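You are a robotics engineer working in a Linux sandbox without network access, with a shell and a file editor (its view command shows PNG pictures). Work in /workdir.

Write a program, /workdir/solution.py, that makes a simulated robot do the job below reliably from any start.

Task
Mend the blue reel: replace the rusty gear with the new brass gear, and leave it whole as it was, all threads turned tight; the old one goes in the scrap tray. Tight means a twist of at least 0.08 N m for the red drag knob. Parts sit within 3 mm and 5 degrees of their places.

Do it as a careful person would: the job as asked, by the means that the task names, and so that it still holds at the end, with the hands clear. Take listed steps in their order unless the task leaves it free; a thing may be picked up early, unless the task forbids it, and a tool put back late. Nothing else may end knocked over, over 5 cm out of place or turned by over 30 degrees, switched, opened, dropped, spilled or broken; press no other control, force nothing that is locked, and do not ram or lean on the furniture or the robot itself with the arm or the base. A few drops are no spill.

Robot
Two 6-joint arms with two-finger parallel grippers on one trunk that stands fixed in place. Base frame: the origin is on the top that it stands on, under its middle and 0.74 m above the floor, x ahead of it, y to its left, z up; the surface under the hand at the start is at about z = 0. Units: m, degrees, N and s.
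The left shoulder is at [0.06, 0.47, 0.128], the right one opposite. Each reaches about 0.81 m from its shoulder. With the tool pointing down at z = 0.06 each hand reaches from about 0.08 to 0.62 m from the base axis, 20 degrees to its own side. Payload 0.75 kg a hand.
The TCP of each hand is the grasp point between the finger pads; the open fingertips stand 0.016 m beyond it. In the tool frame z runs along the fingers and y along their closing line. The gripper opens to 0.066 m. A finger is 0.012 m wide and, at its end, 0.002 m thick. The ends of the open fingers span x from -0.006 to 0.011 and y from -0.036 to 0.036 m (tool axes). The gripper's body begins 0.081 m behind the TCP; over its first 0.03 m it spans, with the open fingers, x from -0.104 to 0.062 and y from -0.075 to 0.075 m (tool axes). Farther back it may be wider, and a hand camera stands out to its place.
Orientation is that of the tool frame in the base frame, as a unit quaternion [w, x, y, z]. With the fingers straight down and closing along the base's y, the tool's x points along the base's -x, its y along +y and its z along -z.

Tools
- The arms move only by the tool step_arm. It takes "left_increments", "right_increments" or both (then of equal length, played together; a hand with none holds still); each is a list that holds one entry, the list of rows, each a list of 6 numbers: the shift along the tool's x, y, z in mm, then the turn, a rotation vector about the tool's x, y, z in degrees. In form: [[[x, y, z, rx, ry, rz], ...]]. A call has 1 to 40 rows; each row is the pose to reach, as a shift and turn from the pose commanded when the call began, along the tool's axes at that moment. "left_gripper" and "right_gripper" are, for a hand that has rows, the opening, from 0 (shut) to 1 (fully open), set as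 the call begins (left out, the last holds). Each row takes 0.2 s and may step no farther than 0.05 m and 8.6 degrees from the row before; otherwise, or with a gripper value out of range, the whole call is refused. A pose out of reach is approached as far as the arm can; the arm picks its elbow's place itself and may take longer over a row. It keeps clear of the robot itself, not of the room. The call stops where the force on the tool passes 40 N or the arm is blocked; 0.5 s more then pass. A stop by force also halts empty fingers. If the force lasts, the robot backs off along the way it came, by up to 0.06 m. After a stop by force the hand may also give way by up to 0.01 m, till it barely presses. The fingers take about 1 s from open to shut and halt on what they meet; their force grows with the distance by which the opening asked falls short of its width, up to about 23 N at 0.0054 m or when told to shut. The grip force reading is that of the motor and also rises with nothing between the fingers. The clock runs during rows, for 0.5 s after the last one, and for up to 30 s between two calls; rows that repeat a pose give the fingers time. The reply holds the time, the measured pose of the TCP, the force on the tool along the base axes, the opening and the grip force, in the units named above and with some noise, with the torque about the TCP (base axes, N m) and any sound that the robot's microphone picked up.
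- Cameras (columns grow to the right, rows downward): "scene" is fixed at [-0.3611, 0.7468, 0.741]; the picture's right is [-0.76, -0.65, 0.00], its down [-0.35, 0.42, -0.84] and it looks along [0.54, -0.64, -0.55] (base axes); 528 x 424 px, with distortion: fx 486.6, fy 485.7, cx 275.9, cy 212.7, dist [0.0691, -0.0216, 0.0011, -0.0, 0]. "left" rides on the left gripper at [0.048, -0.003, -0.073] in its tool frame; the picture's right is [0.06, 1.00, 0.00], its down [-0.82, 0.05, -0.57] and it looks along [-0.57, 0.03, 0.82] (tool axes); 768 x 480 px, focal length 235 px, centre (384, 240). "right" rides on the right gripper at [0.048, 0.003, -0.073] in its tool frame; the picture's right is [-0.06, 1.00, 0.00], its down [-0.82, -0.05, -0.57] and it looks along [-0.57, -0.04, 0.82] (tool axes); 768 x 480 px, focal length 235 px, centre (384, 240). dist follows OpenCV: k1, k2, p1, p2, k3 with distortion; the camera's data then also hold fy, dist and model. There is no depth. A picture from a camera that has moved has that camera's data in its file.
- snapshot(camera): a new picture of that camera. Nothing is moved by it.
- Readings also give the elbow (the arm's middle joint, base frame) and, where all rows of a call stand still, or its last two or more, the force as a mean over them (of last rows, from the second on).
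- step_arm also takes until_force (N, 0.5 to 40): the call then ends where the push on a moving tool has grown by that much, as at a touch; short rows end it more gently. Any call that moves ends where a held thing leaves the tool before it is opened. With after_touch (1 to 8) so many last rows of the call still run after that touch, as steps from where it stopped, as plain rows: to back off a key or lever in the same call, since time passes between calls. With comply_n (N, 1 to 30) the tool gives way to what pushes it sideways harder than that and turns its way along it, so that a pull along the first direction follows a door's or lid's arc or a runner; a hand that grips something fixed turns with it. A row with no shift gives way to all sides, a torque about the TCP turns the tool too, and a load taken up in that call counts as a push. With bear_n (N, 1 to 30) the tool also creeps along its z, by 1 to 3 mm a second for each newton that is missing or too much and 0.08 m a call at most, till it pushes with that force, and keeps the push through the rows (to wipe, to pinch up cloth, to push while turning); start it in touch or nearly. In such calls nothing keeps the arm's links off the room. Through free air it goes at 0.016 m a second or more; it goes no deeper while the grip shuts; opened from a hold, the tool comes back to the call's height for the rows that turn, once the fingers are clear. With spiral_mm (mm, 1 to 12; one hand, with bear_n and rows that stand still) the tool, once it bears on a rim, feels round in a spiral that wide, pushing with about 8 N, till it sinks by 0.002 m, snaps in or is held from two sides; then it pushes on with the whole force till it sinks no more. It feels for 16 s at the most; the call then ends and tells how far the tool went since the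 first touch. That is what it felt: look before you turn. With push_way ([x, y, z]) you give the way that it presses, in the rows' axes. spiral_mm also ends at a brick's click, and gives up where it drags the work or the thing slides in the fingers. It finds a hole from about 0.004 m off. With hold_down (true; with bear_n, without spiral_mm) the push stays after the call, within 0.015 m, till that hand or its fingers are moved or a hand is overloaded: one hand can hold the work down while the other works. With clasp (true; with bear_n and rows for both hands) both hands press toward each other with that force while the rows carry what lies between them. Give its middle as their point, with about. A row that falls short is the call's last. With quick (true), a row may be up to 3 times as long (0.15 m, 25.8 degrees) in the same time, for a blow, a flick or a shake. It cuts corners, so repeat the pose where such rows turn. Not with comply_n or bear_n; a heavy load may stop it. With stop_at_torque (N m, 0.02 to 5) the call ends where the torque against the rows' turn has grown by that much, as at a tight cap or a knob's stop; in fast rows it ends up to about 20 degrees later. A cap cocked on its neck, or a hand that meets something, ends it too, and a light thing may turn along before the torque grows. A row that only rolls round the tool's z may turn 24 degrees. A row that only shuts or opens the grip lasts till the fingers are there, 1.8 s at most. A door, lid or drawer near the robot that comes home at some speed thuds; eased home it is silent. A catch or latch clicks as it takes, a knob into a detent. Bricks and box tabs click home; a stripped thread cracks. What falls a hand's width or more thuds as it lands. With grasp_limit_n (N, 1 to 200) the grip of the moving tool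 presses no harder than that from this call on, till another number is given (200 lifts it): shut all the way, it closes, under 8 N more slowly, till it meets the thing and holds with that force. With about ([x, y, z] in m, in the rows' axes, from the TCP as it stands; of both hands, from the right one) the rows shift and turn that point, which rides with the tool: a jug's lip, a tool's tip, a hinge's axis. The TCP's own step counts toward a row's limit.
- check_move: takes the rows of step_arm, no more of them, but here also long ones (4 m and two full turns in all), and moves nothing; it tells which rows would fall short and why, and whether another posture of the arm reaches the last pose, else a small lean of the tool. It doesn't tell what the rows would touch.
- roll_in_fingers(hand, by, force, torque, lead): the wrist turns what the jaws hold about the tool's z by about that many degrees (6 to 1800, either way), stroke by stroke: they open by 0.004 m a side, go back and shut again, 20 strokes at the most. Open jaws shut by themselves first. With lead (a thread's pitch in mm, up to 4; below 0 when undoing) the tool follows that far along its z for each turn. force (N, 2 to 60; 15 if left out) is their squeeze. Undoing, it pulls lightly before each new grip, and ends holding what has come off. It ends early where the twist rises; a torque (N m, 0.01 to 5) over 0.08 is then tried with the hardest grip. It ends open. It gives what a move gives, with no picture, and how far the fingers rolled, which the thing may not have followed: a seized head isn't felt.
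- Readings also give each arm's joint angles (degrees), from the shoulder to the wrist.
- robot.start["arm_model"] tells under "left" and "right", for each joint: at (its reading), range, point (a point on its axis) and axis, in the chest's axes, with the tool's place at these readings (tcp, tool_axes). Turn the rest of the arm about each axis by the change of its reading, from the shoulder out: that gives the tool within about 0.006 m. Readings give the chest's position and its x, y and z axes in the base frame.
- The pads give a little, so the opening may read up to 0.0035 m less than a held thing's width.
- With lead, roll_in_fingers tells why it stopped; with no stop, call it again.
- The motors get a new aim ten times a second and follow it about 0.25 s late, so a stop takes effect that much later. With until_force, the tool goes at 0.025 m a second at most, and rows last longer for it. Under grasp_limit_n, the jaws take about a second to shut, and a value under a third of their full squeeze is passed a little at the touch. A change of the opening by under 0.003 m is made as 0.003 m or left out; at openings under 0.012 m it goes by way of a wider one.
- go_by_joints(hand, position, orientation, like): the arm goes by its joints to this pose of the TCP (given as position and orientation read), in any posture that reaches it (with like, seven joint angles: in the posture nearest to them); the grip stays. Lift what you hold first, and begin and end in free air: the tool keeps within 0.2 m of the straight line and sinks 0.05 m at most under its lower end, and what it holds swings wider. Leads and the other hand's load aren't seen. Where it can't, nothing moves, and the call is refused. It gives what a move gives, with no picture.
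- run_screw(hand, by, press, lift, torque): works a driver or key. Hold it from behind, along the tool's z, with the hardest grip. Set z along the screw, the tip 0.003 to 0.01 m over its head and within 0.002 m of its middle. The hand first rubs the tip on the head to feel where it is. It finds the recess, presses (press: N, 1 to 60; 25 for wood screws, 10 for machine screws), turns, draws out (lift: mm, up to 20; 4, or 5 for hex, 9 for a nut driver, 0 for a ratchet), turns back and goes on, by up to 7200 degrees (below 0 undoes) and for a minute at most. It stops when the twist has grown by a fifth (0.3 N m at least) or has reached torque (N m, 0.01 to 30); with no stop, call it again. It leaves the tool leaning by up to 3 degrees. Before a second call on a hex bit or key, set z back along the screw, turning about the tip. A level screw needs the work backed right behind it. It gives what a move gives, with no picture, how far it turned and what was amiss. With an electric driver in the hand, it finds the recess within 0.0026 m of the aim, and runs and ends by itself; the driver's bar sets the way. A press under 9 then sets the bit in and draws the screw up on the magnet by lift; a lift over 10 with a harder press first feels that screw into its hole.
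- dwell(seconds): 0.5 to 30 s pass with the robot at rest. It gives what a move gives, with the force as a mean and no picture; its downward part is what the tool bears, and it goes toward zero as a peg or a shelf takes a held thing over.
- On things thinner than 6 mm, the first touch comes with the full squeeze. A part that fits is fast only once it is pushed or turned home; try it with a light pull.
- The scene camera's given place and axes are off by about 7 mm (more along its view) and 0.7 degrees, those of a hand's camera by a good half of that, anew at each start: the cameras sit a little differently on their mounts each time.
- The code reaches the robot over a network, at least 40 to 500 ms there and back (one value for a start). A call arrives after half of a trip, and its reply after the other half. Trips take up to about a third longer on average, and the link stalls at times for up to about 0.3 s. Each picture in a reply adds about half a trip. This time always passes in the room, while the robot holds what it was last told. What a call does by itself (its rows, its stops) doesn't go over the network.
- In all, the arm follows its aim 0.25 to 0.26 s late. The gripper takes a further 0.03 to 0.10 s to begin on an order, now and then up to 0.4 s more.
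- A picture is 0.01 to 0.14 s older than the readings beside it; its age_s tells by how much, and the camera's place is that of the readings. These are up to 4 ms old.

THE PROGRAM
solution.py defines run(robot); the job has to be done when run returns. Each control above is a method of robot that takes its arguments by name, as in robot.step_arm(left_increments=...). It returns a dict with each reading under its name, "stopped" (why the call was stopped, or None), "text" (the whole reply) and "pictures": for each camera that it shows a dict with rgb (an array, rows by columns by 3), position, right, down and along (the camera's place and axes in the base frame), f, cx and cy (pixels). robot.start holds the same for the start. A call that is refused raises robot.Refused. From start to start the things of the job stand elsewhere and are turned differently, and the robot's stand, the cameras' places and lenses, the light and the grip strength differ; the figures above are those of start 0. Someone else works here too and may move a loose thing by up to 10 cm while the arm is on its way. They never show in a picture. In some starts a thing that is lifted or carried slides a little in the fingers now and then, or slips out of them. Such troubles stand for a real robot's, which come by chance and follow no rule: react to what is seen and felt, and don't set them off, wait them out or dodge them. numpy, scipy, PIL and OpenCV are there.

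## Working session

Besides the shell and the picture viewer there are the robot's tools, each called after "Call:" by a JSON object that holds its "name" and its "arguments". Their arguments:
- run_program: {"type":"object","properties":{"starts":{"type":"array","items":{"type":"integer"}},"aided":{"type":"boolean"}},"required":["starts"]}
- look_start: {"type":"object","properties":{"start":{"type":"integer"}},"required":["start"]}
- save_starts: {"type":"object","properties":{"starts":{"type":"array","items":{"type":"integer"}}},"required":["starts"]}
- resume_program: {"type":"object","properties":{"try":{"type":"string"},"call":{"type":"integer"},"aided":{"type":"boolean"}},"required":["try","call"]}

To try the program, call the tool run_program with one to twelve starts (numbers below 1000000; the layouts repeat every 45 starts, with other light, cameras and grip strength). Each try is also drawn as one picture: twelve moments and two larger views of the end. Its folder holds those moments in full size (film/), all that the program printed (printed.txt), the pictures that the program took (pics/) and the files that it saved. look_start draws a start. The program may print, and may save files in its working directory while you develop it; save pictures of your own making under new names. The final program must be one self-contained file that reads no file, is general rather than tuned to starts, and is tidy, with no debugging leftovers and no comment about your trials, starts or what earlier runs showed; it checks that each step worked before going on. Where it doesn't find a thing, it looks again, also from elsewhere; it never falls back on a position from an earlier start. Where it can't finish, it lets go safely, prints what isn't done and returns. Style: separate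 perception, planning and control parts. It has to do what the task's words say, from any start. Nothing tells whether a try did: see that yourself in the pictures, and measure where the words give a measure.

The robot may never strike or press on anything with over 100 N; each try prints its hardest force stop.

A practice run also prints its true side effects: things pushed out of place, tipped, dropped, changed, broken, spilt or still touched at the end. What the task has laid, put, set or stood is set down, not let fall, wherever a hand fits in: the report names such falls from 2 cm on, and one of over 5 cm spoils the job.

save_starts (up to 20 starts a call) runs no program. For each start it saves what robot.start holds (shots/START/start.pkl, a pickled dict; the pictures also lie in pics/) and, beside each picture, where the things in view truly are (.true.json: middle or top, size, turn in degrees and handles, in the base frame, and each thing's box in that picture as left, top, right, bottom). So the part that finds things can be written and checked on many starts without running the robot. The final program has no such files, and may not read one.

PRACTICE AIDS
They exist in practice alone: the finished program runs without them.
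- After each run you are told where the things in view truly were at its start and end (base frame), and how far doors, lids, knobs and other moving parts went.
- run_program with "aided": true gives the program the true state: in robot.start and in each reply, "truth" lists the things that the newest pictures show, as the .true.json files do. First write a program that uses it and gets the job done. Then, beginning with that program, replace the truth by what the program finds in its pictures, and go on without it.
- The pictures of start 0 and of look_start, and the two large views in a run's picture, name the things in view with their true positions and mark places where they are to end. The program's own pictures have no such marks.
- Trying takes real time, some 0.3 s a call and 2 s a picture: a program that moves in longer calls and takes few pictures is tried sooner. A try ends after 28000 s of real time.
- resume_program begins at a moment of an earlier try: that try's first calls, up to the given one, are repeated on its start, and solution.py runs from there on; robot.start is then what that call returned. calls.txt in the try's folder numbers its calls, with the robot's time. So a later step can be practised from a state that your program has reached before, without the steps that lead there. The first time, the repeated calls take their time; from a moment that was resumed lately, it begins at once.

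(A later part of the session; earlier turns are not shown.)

Call:
{"name": "run_program", "arguments": {"starts": [124,125,126,127,128,129,130,131,132,133,134,135], "aided": false}}

```text
start 124: the program ran to its end; ended at 735 s after 430 calls; force stops 0; side effects: none; picture: runs/046_start124/film.png
truly, at the start (base frame, m): brass gear middle [0.317, 0.141, 0.006], turned -89.0 degrees; gold spool middle [0.155, -0.05, 0.133], turned -90.0 degrees; red drag knob middle [0.155, -0.05, 0.169], turned -90.0 degrees; surf scrap top [0.092, -0.246, 0.004], turned -102.0 degrees; leaflet middle [0.471, -0.231, 0.133], turned -96.0 degrees; scrap tray middle [0.092, -0.246, 0.011], turned -102.0 degrees; white bulk line middle [0.68, -0.505, 0.038], turned -85.0 degrees; blue reel middle [0.169, -0.029, 0.091], turned -90.0 degrees
truly, at the end (base frame, m): brass gear middle [0.155, -0.05, 0.116], turned -117.0 degrees; spool bearing middle [0.155, -0.05, 0.125], turned -91.0 degrees; gold spool middle [0.155, -0.05, 0.133], turned -92.0 degrees; red drag knob middle [0.155, -0.05, 0.169], turned -37.0 degrees; rusty gear middle [0.092, -0.249, 0.01], turned -15.0 degrees; surf scrap top [0.092, -0.246, 0.004], turned -102.0 degrees; scrap tray middle [0.092, -0.246, 0.011], turned -102.0 degrees; leaflet middle [0.471, -0.231, 0.133], turned -96.0 degrees; service mat middle [0.112, 0.188, 0.002], turned -89.0 degrees; blue reel middle [0.169, -0.03, 0.091], turned -91.0 degrees; reel cradle middle [0.155, -0.05, 0.02], turned -90.0 degrees
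The reel is mended.

start 125: the program ran to its end; ended at 758 s after 417 calls; force stops 0; side effects: none; picture: runs/046_start125/film.png
truly, at the start (base frame, m): brass gear middle [0.266, 0.264, 0.006], turned -167.0 degrees; gold spool middle [0.155, -0.05, 0.133], turned -90.0 degrees; red drag knob middle [0.155, -0.05, 0.169], turned -90.0 degrees; surf scrap top [0.163, -0.227, 0.004], turned -94.0 degrees; leaflet middle [0.404, -0.216, 0.133], turned -91.0 degrees; blue reel middle [0.169, -0.029, 0.091], turned -90.0 degrees; scrap tray middle [0.163, -0.227, 0.011], turned -94.0 degrees; reel cradle middle [0.155, -0.05, 0.02], turned -90.0 degrees; service mat middle [0.107, 0.227, 0.002], turned -91.0 degrees
truly, at the end (base frame, m): brass gear middle [0.155, -0.05, 0.116], turned 156.0 degrees; spool bearing middle [0.155, -0.05, 0.125], turned -91.0 degrees; gold spool middle [0.155, -0.05, 0.133], turned -90.0 degrees; red drag knob middle [0.155, -0.05, 0.169], turned 20.0 degrees; rusty gear middle [0.16, -0.228, 0.01], turned -151.0 degrees; surf scrap top [0.163, -0.227, 0.004], turned -94.0 degrees; leaflet middle [0.404, -0.216, 0.133], turned -91.0 degrees; scrap tray middle [0.163, -0.227, 0.011], turned -94.0 degrees; service mat middle [0.107, 0.227, 0.002], turned -91.0 degrees; blue reel middle [0.169, -0.03, 0.091], turned -91.0 degrees; reel cradle middle [0.155, -0.05, 0.02], turned -90.0 degrees
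The reel is mended.

start 126: the program ran to its end; ended at 985 s after 446 calls; force stops 0; side effects: none; picture: runs/046_start126/film.png
truly, at the start (base frame, m): brass gear middle [0.317, 0.316, 0.006], turned 84.0 degrees; gold spool middle [0.155, -0.05, 0.133], turned -90.0 degrees; red drag knob middle [0.155, -0.05, 0.169], turned -90.0 degrees; surf scrap top [0.124, -0.252, 0.004], turned -100.0 degrees; leaflet middle [0.468, -0.196, 0.133], turned -88.0 degrees; blue reel middle [0.169, -0.029, 0.091], turned -90.0 degrees; reel cradle middle [0.155, -0.05, 0.02], turned -90.0 degrees; scrap tray middle [0.124, -0.252, 0.011], turned -100.0 degrees; service mat middle [0.118, 0.22, 0.002], turned -85.0 degrees
truly, at the end (base frame, m): brass gear middle [0.154, -0.05, 0.116], turned 34.0 degrees; spool bearing middle [0.155, -0.05, 0.125], turned -91.0 degrees; gold spool middle [0.155, -0.05, 0.133], turned -91.0 degrees; red drag knob middle [0.155, -0.05, 0.169], turned -38.0 degrees; rusty gear middle [0.122, -0.254, 0.01], turned -151.0 degrees; surf scrap top [0.124, -0.252, 0.004], turned -100.0 degrees; scrap tray middle [0.124, -0.252, 0.011], turned -100.0 degrees; service mat middle [0.118, 0.22, 0.002], turned -85.0 degrees; leaflet middle [0.468, -0.196, 0.133], turned -88.0 degrees; blue reel middle [0.169, -0.029, 0.091], turned -91.0 degrees; reel cradle middle [0.155, -0.05, 0.02], turned -90.0 degrees
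The reel is mended.

start 127: the program ran to its end; ended at 781 s after 442 calls; force stops 0; side effects: none; picture: runs/046_start127/film.png
truly, at the start (base frame, m): brass gear middle [0.326, 0.087, 0.006], turned -125.0 degrees; gold spool middle [0.155, -0.05, 0.133], turned -90.0 degrees; red drag knob middle [0.155, -0.05, 0.169], turned -90.0 degrees; surf scrap top [0.135, -0.249, 0.004], turned -110.0 degrees; leaflet middle [0.462, -0.173, 0.133], turned -86.0 degrees; blue reel middle [0.169, -0.029, 0.091], turned -90.0 degrees; scrap tray middle [0.135, -0.249, 0.011], turned -110.0 degrees; reel cradle middle [0.155, -0.05, 0.02], turned -90.0 degrees; service mat middle [0.109, 0.23, 0.002], turned -92.0 degrees
truly, at the end (base frame, m): brass gear middle [0.155, -0.05, 0.116], turned 139.0 degrees; spool bearing middle [0.155, -0.05, 0.125], turned 160.0 degrees; gold spool middle [0.155, -0.05, 0.133], turned 35.0 degrees; red drag knob middle [0.155, -0.05, 0.169], turned -41.0 degrees; rusty gear middle [0.137, -0.25, 0.01], turned -27.0 degrees; surf scrap top [0.135, -0.249, 0.004], turned -110.0 degrees; scrap tray middle [0.135, -0.249, 0.011], turned -110.0 degrees; service mat middle [0.109, 0.23, 0.002], turned -92.0 degrees; leaflet middle [0.462, -0.173, 0.133], turned -86.0 degrees; blue reel middle [0.169, -0.03, 0.091], turned -91.0 degrees; reel cradle middle [0.155, -0.05, 0.02], turned -90.0 degrees
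The reel is mended.

start 128: the program ran to its end; ended at 816 s after 433 calls; force stops 0; side effects: none; picture: runs/046_start128/film.png
truly, at the start (base frame, m): brass gear middle [0.359, 0.183, 0.006], turned 6.0 degrees; gold spool middle [0.155, -0.05, 0.133], turned -90.0 degrees; red drag knob middle [0.155, -0.05, 0.169], turned -90.0 degrees; surf scrap top [0.1, -0.252, 0.004], turned -111.0 degrees; leaflet middle [0.454, -0.239, 0.133], turned -102.0 degrees; scrap tray middle [0.1, -0.252, 0.011], turned -111.0 degrees; blue reel middle [0.169, -0.029, 0.091], turned -90.0 degrees; reel cradle middle [0.155, -0.05, 0.02], turned -90.0 degrees
truly, at the end (base frame, m): brass gear middle [0.155, -0.05, 0.116], turned -49.0 degrees; spool bearing middle [0.155, -0.05, 0.125], turned -140.0 degrees; gold spool middle [0.155, -0.05, 0.133], turned -147.0 degrees; red drag knob middle [0.155, -0.05, 0.169], turned -33.0 degrees; rusty gear middle [0.101, -0.255, 0.01], turned -6.0 degrees; surf scrap top [0.1, -0.252, 0.004], turned -111.0 degrees; scrap tray middle [0.1, -0.252, 0.011], turned -111.0 degrees; leaflet middle [0.454, -0.239, 0.133], turned -102.0 degrees; service mat middle [0.122, 0.191, 0.002], turned -72.0 degrees; blue reel middle [0.169, -0.029, 0.091], turned -91.0 degrees; reel cradle middle [0.155, -0.05, 0.02], turned -90.0 degrees
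The reel is mended.

start 129: the program ran to its end; ended at 1495 s after 770 calls; force stops 1, the hardest at 52 N; side effects: none; picture: runs/046_start129/film.png
truly, at the start (base frame, m): brass gear middle [0.259, 0.172, 0.006], turned -100.0 degrees; gold spool middle [0.155, -0.05, 0.133], turned -90.0 degrees; red drag knob middle [0.155, -0.05, 0.169], turned -90.0 degrees; surf scrap top [0.144, -0.25, 0.004], turned -88.0 degrees; leaflet middle [0.403, -0.185, 0.133], turned -90.0 degrees; blue reel middle [0.169, -0.029, 0.091], turned -90.0 degrees; reel cradle middle [0.155, -0.05, 0.02], turned -90.0 degrees; scrap tray middle [0.144, -0.25, 0.011], turned -88.0 degrees; service mat middle [0.087, 0.209, 0.002], turned -95.0 degrees
truly, at the end (base frame, m): brass gear middle [0.155, -0.05, 0.116], turned -117.0 degrees; gold spool middle [0.155, -0.05, 0.133], turned -90.0 degrees; red drag knob middle [0.155, -0.05, 0.169], turned 24.0 degrees; rusty gear middle [0.141, -0.252, 0.01], turned -116.0 degrees; surf scrap top [0.144, -0.25, 0.004], turned -88.0 degrees; scrap tray middle [0.144, -0.25, 0.011], turned -88.0 degrees; leaflet middle [0.403, -0.185, 0.133], turned -90.0 degrees; service mat middle [0.087, 0.209, 0.002], turned -95.0 degrees; blue reel middle [0.169, -0.03, 0.091], turned -91.0 degrees; reel cradle middle [0.155, -0.05, 0.02], turned -90.0 degrees
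Trouble: the right arm stopped in row 9 (right hand): the held thing left the tool; the commanded pose is now the measured one.
Trouble: the right arm was stopped by force.
Trouble: the right arm stopped in row 3 (right hand): the held thing left the tool; the commanded pose is now the measured one.
The reel is mended.

start 130: the program ran to its end; ended at 1020 s after 528 calls; force stops 0; side effects: none; picture: runs/046_start130/film.png
truly, at the start (base frame, m): brass gear middle [0.308, -0.01, 0.006], turned 156.0 degrees; gold spool middle [0.155, -0.05, 0.133], turned -90.0 degrees; red drag knob middle [0.155, -0.05, 0.169], turned -90.0 degrees; surf scrap top [0.149, -0.224, 0.004], turned -121.0 degrees; leaflet middle [0.465, -0.205, 0.133], turned -96.0 degrees; scrap tray middle [0.149, -0.224, 0.011], turned -121.0 degrees; blue reel middle [0.169, -0.029, 0.091], turned -90.0 degrees; service mat middle [0.138, 0.225, 0.002], turned -82.0 degrees
truly, at the end (base frame, m): brass gear middle [0.155, -0.05, 0.116], turned -173.0 degrees; spool bearing middle [0.155, -0.05, 0.125], turned -91.0 degrees; gold spool middle [0.155, -0.05, 0.133], turned -66.0 degrees; red drag knob middle [0.155, -0.05, 0.169], turned -9.0 degrees; rusty gear middle [0.147, -0.223, 0.01], turned -178.0 degrees; surf scrap top [0.149, -0.224, 0.004], turned -121.0 degrees; scrap tray middle [0.149, -0.224, 0.011], turned -121.0 degrees; service mat middle [0.138, 0.225, 0.002], turned -82.0 degrees; leaflet middle [0.465, -0.205, 0.133], turned -96.0 degrees; blue reel middle [0.169, -0.03, 0.091], turned -91.0 degrees; reel cradle middle [0.155, -0.05, 0.02], turned -90.0 degrees
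Trouble: the fingers do not hold the spool.
The reel is mended.

start 131: the program ran to its end; ended at 1298 s after 559 calls; force stops 0; side effects: none; picture: runs/046_start131/film.png
truly, at the start (base frame, m): brass gear middle [0.19, 0.2, 0.01], turned -145.0 degrees; gold spool middle [0.155, -0.05, 0.133], turned -90.0 degrees; red drag knob middle [0.155, -0.05, 0.169], turned -90.0 degrees; surf scrap top [0.125, -0.226, 0.004], turned -86.0 degrees; leaflet middle [0.446, -0.205, 0.133], turned -80.0 degrees; blue reel middle [0.169, -0.029, 0.091], turned -90.0 degrees; scrap tray middle [0.125, -0.226, 0.011], turned -86.0 degrees; reel cradle middle [0.155, -0.05, 0.02], turned -90.0 degrees; service mat middle [0.131, 0.213, 0.002], turned -92.0 degrees
truly, at the end (base frame, m): brass gear middle [0.155, -0.05, 0.116], turned -161.0 degrees; spool bearing middle [0.155, -0.05, 0.125], turned -146.0 degrees; gold spool middle [0.155, -0.05, 0.133], turned -85.0 degrees; red drag knob middle [0.155, -0.05, 0.169], turned -40.0 degrees; rusty gear middle [0.123, -0.227, 0.01], turned -152.0 degrees; surf scrap top [0.125, -0.226, 0.004], turned -86.0 degrees; service mat middle [0.131, 0.213, 0.002], turned -92.0 degrees; scrap tray middle [0.125, -0.226, 0.011], turned -86.0 degrees; leaflet middle [0.446, -0.205, 0.133], turned -80.0 degrees; blue reel middle [0.169, -0.03, 0.091], turned -91.0 degrees; reel cradle middle [0.155, -0.05, 0.02], turned -90.0 degrees
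Trouble: the fingers do not hold the bearing.
Trouble: the spool has slid off the shaft.
The reel is mended.

start 132: the program ran to its end; ended at 794 s after 440 calls; force stops 0; side effects: none; picture: runs/046_start132/film.png
truly, at the start (base frame, m): brass gear middle [0.194, 0.16, 0.01], turned 10.0 degrees; gold spool middle [0.155, -0.05, 0.133], turned -90.0 degrees; red drag knob middle [0.155, -0.05, 0.169], turned -90.0 degrees; surf scrap top [0.086, -0.226, 0.004], turned -112.0 degrees; leaflet middle [0.429, -0.245, 0.133], turned -74.0 degrees; blue reel middle [0.169, -0.029, 0.091], turned -90.0 degrees; scrap tray middle [0.086, -0.226, 0.011], turned -112.0 degrees; reel cradle middle [0.155, -0.05, 0.02], turned -90.0 degrees; service mat middle [0.122, 0.23, 0.002], turned -58.0 degrees
truly, at the end (base frame, m): brass gear middle [0.155, -0.05, 0.116], turned -3.0 degrees; spool bearing middle [0.155, -0.05, 0.125], turned -91.0 degrees; gold spool middle [0.155, -0.05, 0.133], turned -93.0 degrees; red drag knob middle [0.155, -0.05, 0.169], turned -38.0 degrees; rusty gear middle [0.085, -0.228, 0.01], turned -33.0 degrees; surf scrap top [0.086, -0.226, 0.004], turned -112.0 degrees; leaflet middle [0.429, -0.245, 0.133], turned -74.0 degrees; service mat middle [0.122, 0.23, 0.002], turned -58.0 degrees; scrap tray middle [0.086, -0.226, 0.011], turned -112.0 degrees; blue reel middle [0.169, -0.03, 0.091], turned -91.0 degrees; reel cradle middle [0.155, -0.05, 0.02], turned -90.0 degrees
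The reel is mended.

start 133: the program ran to its end; ended at 1029 s after 606 calls; force stops 0; side effects: none; picture: runs/046_start133/film.png
truly, at the start (base frame, m): brass gear middle [0.128, 0.089, 0.009], turned 155.0 degrees; gold spool middle [0.155, -0.05, 0.133], turned -90.0 degrees; red drag knob middle [0.155, -0.05, 0.169], turned -90.0 degrees; surf scrap top [0.125, -0.259, 0.004], turned -82.0 degrees; leaflet middle [0.43, -0.24, 0.133], turned -82.0 degrees; white bulk line middle [0.68, -0.505, 0.038], turned -85.0 degrees; scrap tray middle [0.125, -0.259, 0.011], turned -82.0 degrees; green bulk line middle [0.67, -0.62, 0.038], turned -110.0 degrees
truly, at the end (base frame, m): brass gear middle [0.155, -0.05, 0.116], turned 154.0 degrees; spool bearing middle [0.155, -0.05, 0.125], turned -92.0 degrees; gold spool middle [0.155, -0.05, 0.133], turned -92.0 degrees; red drag knob middle [0.155, -0.05, 0.169], turned 27.0 degrees; rusty gear middle [0.122, -0.26, 0.01], turned -123.0 degrees; surf scrap top [0.125, -0.259, 0.004], turned -82.0 degrees; leaflet middle [0.43, -0.24, 0.133], turned -82.0 degrees; scrap tray middle [0.125, -0.259, 0.011], turned -82.0 degrees; service mat middle [0.136, 0.196, 0.002], turned -80.0 degrees; blue reel middle [0.169, -0.029, 0.091], turned -91.0 degrees; reel cradle middle [0.155, -0.05, 0.02], turned -90.0 degrees
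The reel is mended.

start 134: the program ran to its end; ended at 771 s after 432 calls; force stops 0; side effects: none; picture: runs/046_start134/film.png
truly, at the start (base frame, m): brass gear middle [0.246, 0.261, 0.006], turned 157.0 degrees; gold spool middle [0.155, 0.0, 0.133], turned -90.0 degrees; red drag knob middle [0.155, 0.0, 0.169], turned -90.0 degrees; surf scrap top [0.161, -0.214, 0.004], turned -65.0 degrees; leaflet middle [0.439, -0.141, 0.133], turned -101.0 degrees; blue reel middle [0.168, 0.021, 0.091], turned -90.0 degrees; reel cradle middle [0.155, 0.0, 0.02], turned -90.0 degrees; scrap tray middle [0.161, -0.214, 0.011], turned -65.0 degrees; service mat middle [0.131, 0.266, 0.002], turned -91.0 degrees
truly, at the end (base frame, m): brass gear middle [0.155, 0.0, 0.116], turned 125.0 degrees; gold spool middle [0.155, 0.0, 0.133], turned -91.0 degrees; red drag knob middle [0.155, 0.0, 0.169], turned -37.0 degrees; rusty gear middle [0.161, -0.215, 0.01], turned -119.0 degrees; surf scrap top [0.161, -0.214, 0.004], turned -65.0 degrees; service mat middle [0.131, 0.266, 0.002], turned -91.0 degrees; scrap tray middle [0.161, -0.214, 0.011], turned -65.0 degrees; leaflet middle [0.439, -0.141, 0.133], turned -101.0 degrees; blue reel middle [0.169, 0.02, 0.091], turned -91.0 degrees
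The reel is mended.

start 135: the program ran to its end; ended at 1170 s after 619 calls; force stops 0; side effects: none; picture: runs/046_start135/film.png
truly, at the start (base frame, m): brass gear middle [0.072, 0.263, 0.01], turned 79.0 degrees; gold spool middle [0.155, -0.05, 0.133], turned -90.0 degrees; red drag knob middle [0.155, -0.05, 0.169], turned -90.0 degrees; surf scrap top [0.137, -0.219, 0.004], turned -108.0 degrees; leaflet middle [0.417, -0.247, 0.133], turned -88.0 degrees; blue reel middle [0.169, -0.029, 0.091], turned -90.0 degrees; reel cradle middle [0.155, -0.05, 0.02], turned -90.0 degrees; scrap tray middle [0.137, -0.219, 0.011], turned -108.0 degrees; service mat middle [0.126, 0.213, 0.002], turned -88.0 degrees
truly, at the end (base frame, m): brass gear middle [0.155, -0.05, 0.116], turned 1.0 degrees; gold spool middle [0.156, -0.05, 0.133], turned -92.0 degrees; red drag knob middle [0.155, -0.05, 0.169], turned 35.0 degrees; rusty gear middle [0.138, -0.219, 0.01], turned -152.0 degrees; surf scrap top [0.137, -0.219, 0.004], turned -108.0 degrees; leaflet middle [0.417, -0.247, 0.133], turned -88.0 degrees; scrap tray middle [0.137, -0.219, 0.011], turned -108.0 degrees; service mat middle [0.126, 0.213, 0.002], turned -88.0 degrees; blue reel middle [0.169, -0.03, 0.091], turned -91.0 degrees; reel cradle middle [0.155, -0.05, 0.02], turned -90.0 degrees
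Trouble: the right arm stopped in row 10 (right hand): the held thing left the tool; the commanded pose is now the measured one.
Trouble: the right arm stopped in row 18 (right hand): the held thing left the tool; the commanded pose is now the measured one.
The reel is mended.
```

View /workdir/runs/046_start129/film.png

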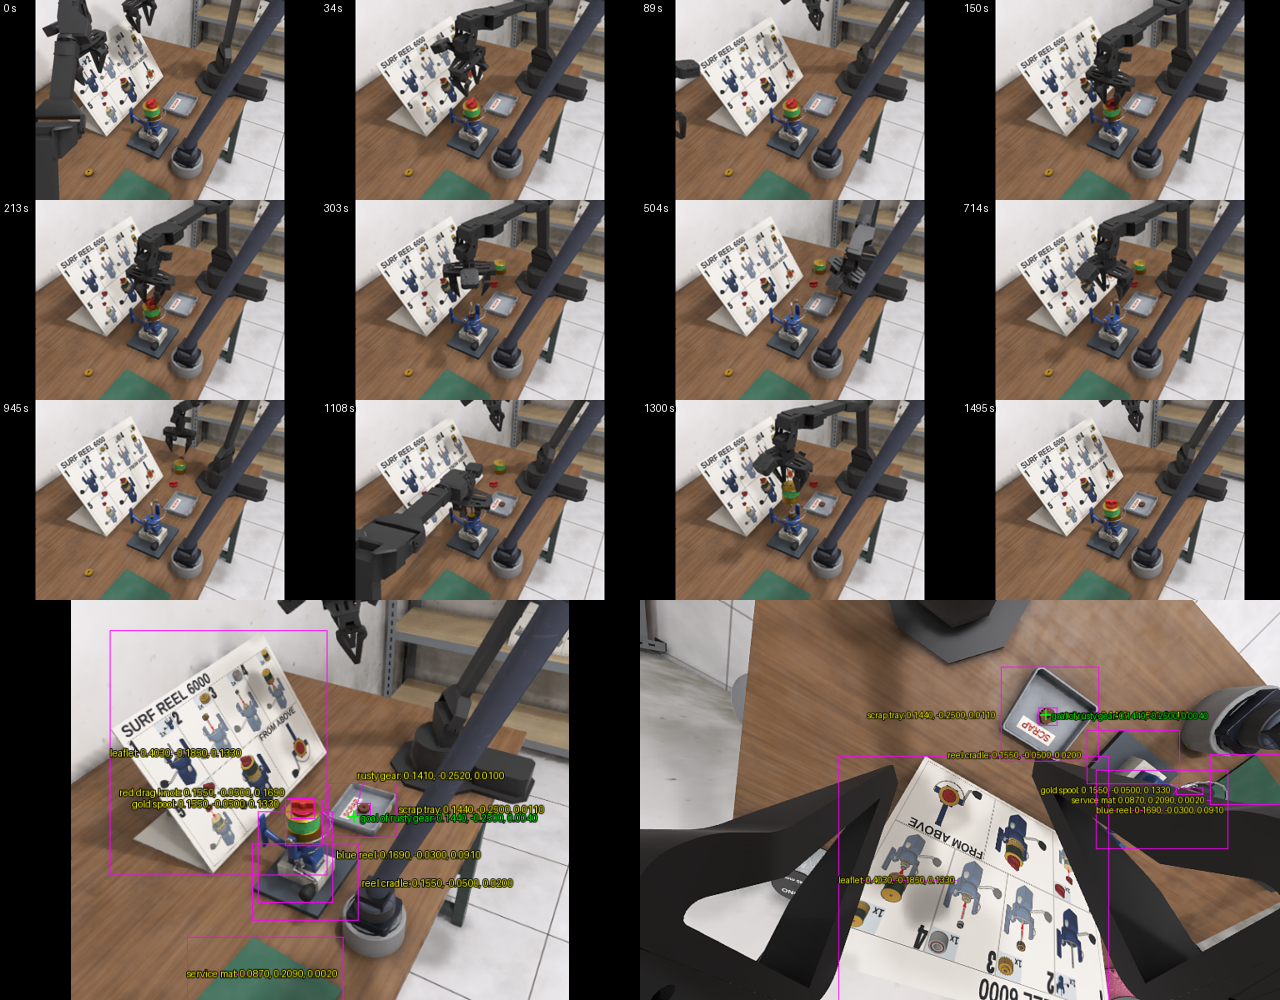

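```bash
cd /workdir && for r in 129 134 135 131 130 133; do echo $r $(ls runs/046_start$r/pics/*.png | wc -l); ls runs/046_start$r/pics/*.png | tail -22 | xargs -n1 basename | tr '\n' ' '; echo; done; sed -n 1,60p dev.py
```

```text
129 172
694_right.png 696_right.png 698_right.png 708_right.png 713_right.png 719_right.png 721_right.png 723_right.png 733_right.png 735_right.png 737_right.png 746_right.png 751_right.png 756_right.png 758_right.png 760_right.png 802_right.png 804_right.png 806_right.png 822_right.png 824_right.png 826_right.png 
134 94
338_right.png 340_right.png 342_right.png 352_right.png 357_right.png 363_right.png 366_right.png 368_right.png 377_right.png 379_right.png 381_right.png 390_right.png 399_right.png 404_right.png 406_right.png 408_right.png 454_right.png 456_right.png 458_right.png 472_right.png 474_right.png 476_right.png 
135 148
547_right.png 550_right.png 552_right.png 554_right.png 562_right.png 565_right.png 568_right.png 571_right.png 575_right.png 577_right.png 579_right.png 589_right.png 596_right.png 601_right.png 603_right.png 605_right.png 649_right.png 651_right.png 653_right.png 669_right.png 671_right.png 673_right.png 
131 116
473_right.png 475_right.png 477_right.png 487_right.png 497_right.png 503_right.png 505_right.png 507_right.png 517_right.png 519_right.png 521_right.png 531_right.png 538_right.png 543_right.png 545_right.png 547_right.png 591_right.png 593_right.png 595_right.png 610_right.png 612_right.png 614_right.png 
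130 119
428_right.png 430_right.png 432_right.png 444_right.png 451_right.png 457_right.png 459_right.png 461_right.png 471_right.png 473_right.png 475_right.png 485_right.png 495_right.png 500_right.png 502_right.png 504_right.png 552_right.png 554_right.png 556_right.png 573_right.png 575_right.png 578_right.png 
133 100
515_right.png 517_right.png 520_right.png 529_right.png 536_right.png 543_right.png 545_right.png 547_right.png 556_right.png 558_right.png 560_right.png 569_right.png 580_right.png 585_right.png 587_right.png 589_right.png 635_right.png 637_right.png 639_right.png 653_right.png 655_right.png 657_right.png 
import pickle,sys,glob,time
for f in sorted(glob.glob('/workdir/src/[a-y]_*.py')): exec(compile(open(f).read(),f,'exec'))
np.set_printoptions(precision=4,suppress=True,linewidth=200)
def oldviews(run):
    d=pickle.load(open(run+'/log.pkl','rb')); ch=Chain(d['start'],'right'); M=ArmModel(ch)
    return M,[View(l['pic'],np.array(l['read']['right_joint angles'])[ch.moving]) for l in d['log']]
class Rec:
    """development recorder"""
    def __init__(s): s.f=open('log.txt','w'); s.views=[]; s.t0=time.time()
    def __call__(s,*a): print(f'[{time.time()-s.t0:.0f}]',*a,file=s.f,flush=True)
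    def mv(s,H,*poses,**kw):
        st=H.move(*poses,**kw); s('move',poses[-1][:3,3],'err',difference(H.pose,poses[-1]).round(2),'F',H.reply[H.side+'_force'],'gap',H.gap,st,H.reply['clock']); return st
    def look(s,H,tag=''):
        v=H.look(); s.views.append((tag,{k:x for k,x in v.__dict__.items() if k!='blurred'})); return v
    def truth(s,H,names=('gear','spool','knob','bearing','cradle')):
        for t in H.reply.get('truth') or []:
            if any(n in t['name'] for n in names): s('   ',t)
    def save(s,**kw): pickle.dump(dict(views=s.views,**kw),open('views.pkl','wb'))
def loadviews(run):
    d=pickle.load(open(run+'/views.pkl','rb')); out=[]
    for tag,x in d['views']:
        v=View.__new__(View); v.__dict__.update(x); v.tag=tag; v.blurred={}; out.append(v)
    return out
def circ(c,r,z,n=90):
    a=np.linspace(0,2*np.pi,n+1); return np.c_[c[0]+r*np.cos(a),c[1]+r*np.sin(a),z+0*a]
def crop(v,centre,half,size=600,curves=(),rot=True,gain=1.0):
    c=v.project(centre) if len(centre)==3 else np.array(centre); s=size/(2*half); sg=-1 if rot else 1
    A=np.array([[sg*s,0,size/2-sg*s*c[0]],[0,sg*s,size/2-sg*s*c[1]]]); im=cv2.warpAffine(cv2.convertScaleAbs(v.rgb,alpha=gain),A,(size,size),flags=cv2.INTER_CUBIC)
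    for k,P in enumerate(curves):
        p=(v.project(P) if P.shape[1]==3 else P)@A[:,:2].T+A[:,2]
        for q in p: cv2.circle(im,tuple(int(x) for x in (q*16).round()),14,[(0,255,255),(255,0,255),(0,255,0),(255,255,255),(0,100,255)][k%5],-1,cv2.LINE_AA,4)
    return im
def sheet(ims,cols,name='tmp/a.png'):
    ims=list(ims)
    while len(ims)%cols: ims.append(ims[0]*0)
    cv2.imwrite('/workdir/'+name,np.vstack([np.hstack(ims[i:i+cols]) for i in range(0,len(ims),cols)])[...,::-1])
def devhand(robot,n,side='right',err=None,bias=None):
    st=pickle.load(open(f'/workdir/shots/{n}/start.pkl','rb')); now=robot.start
    class Fake: start=st
    H=Hand(Fake,side); H.robot=robot
    if err: H.model.errors=pickle.load(open(f'/workdir/runs/{err}/err.pkl','rb'))
    if side+'_position' in now: H.note(now)
    else: H.note(robot.dwell(seconds=0.5))
    if bias is not None: H.bias=np.array(bias,float)
    H.aim=H.aim_for(H.joints)
    return H
def tr(robot,cam='right',names=('gear','spool','knob','bearing')):
    return [(t['name'],t['centre'],t['size'],t['yaw'],t['tilt'],t['foot_top_z']) for t in robot.snapshot(camera=cam)['truth'] if any(n in t['name'] for n in names)]
def rect(v,c,z,half,size=600,rings=(),gain=1.0):
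    u=(np.arange(size)-size/2+.5)*2*half/size; X,Y=np.meshgrid(u,-u)
    p=v.project(np.stack([c[0]+X,c[1]+Y,z+0*X],-1)).astype(np.float32)
    im=cv2.remap(cv2.convertScaleAbs(v.rgb,alpha=gain),p[...,0],p[...,1],cv2.INTER_CUBIC)
    for r in rings:
        for a in np.arange(0,360,10): cv2.circle(im,(int(16*(size/2+r/half*size/2*np.cos(np.radians(a)))),int(16*(size/2+r/half*size/2*np.sin(np.radians(a))))),20,(0,255,255),-1,cv2.LINE_AA,4)
    return im

def curves(lines,v,P):
    foot,rot=P[:3,3],P[:3,:3]
    return [foot+l.probes(unit(v.position-foot)@rot,0,36)[0]@rot.T for l in lines]
def truthof(n):
```

```bash
cd /workdir && python3 - <<'EOF'
import cv2,glob,numpy as np
rows=[]
for r in (129,134,135):
    fs=sorted(glob.glob(f'runs/046_start{r}/pics/*_right.png'),key=lambda f:int(f.split('/')[-1].split('_')[0]))
    pick=[fs[k] for k in (-27,-26,-25,-24,-23,-22,-21,-20,-19,-18,-17,-1)]
    ims=[]
    for f in pick:
        im=cv2.imread(f)[110:350,264:504].copy(); cv2.putText(im,f"{r} {f.split('/')[-1][:3]}",(4,16),0,0.55,(0,255,255),1); ims.append(im)
    rows+= [np.hstack(ims[:6]),np.hstack(ims[6:])]
cv2.imwrite('tmp/a.png',np.vstack(rows))
EOF
```

```text
(no output)
```

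View /workdir/tmp/a.png

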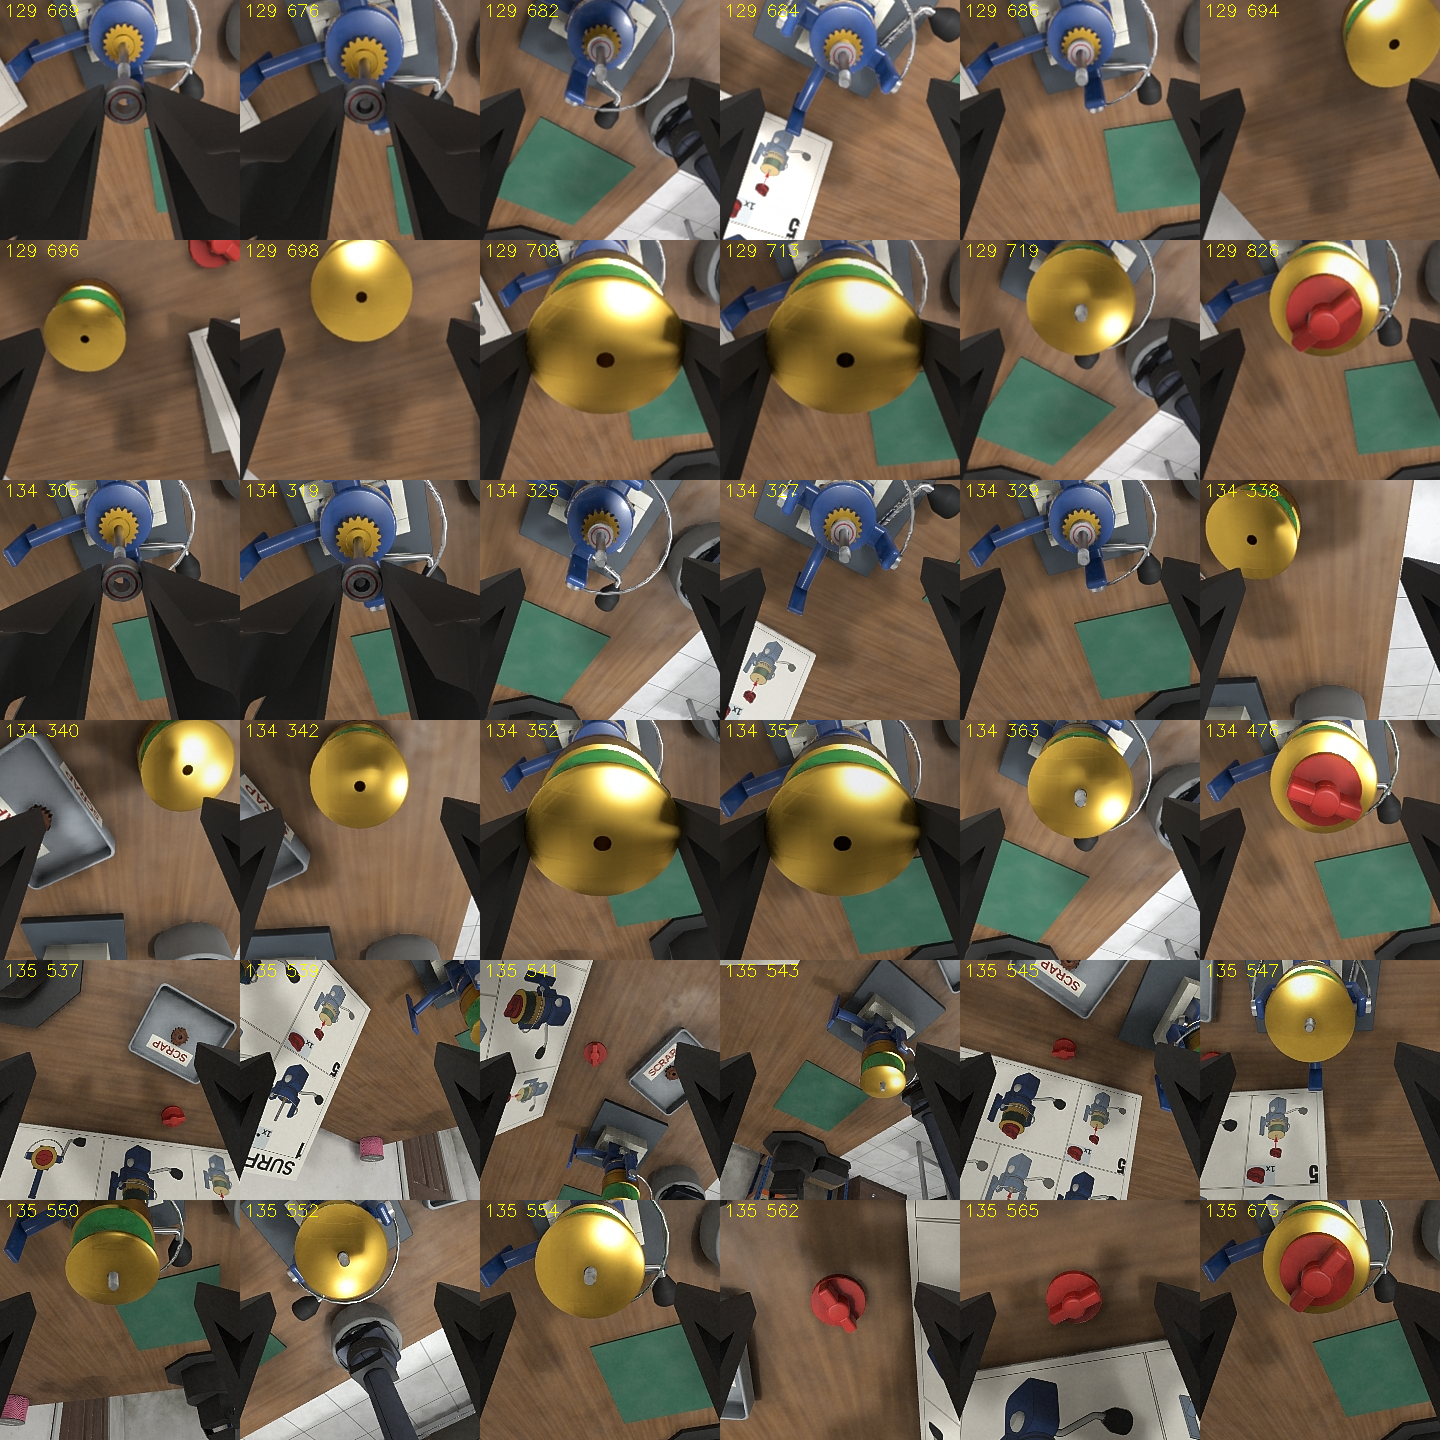

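```bash
cd /workdir && python3 - <<'EOF'
import cv2,glob,numpy as np
rows=[]
for r,lo,hi in ((135,-72,-36),(131,-42,-12)):
    fs=sorted(glob.glob(f'runs/046_start{r}/pics/*_right.png'),key=lambda f:int(f.split('/')[-1].split('_')[0]))
    ims=[]
    for f in fs[lo:hi]:
        im=cv2.resize(cv2.imread(f)[100:360,254:514],(160,160),interpolation=cv2.INTER_AREA); cv2.putText(im,f"{r} {f.split('/')[-1][:3]}",(4,14),0,0.45,(0,255,255),1); ims.append(im)
    while len(ims)%9: ims.append(ims[0]*0)
    rows+= [np.hstack(ims[k:k+9]) for k in range(0,len(ims),9)]
cv2.imwrite('tmp/a.png',np.vstack(rows))
EOF
```

```text
(no output)
```

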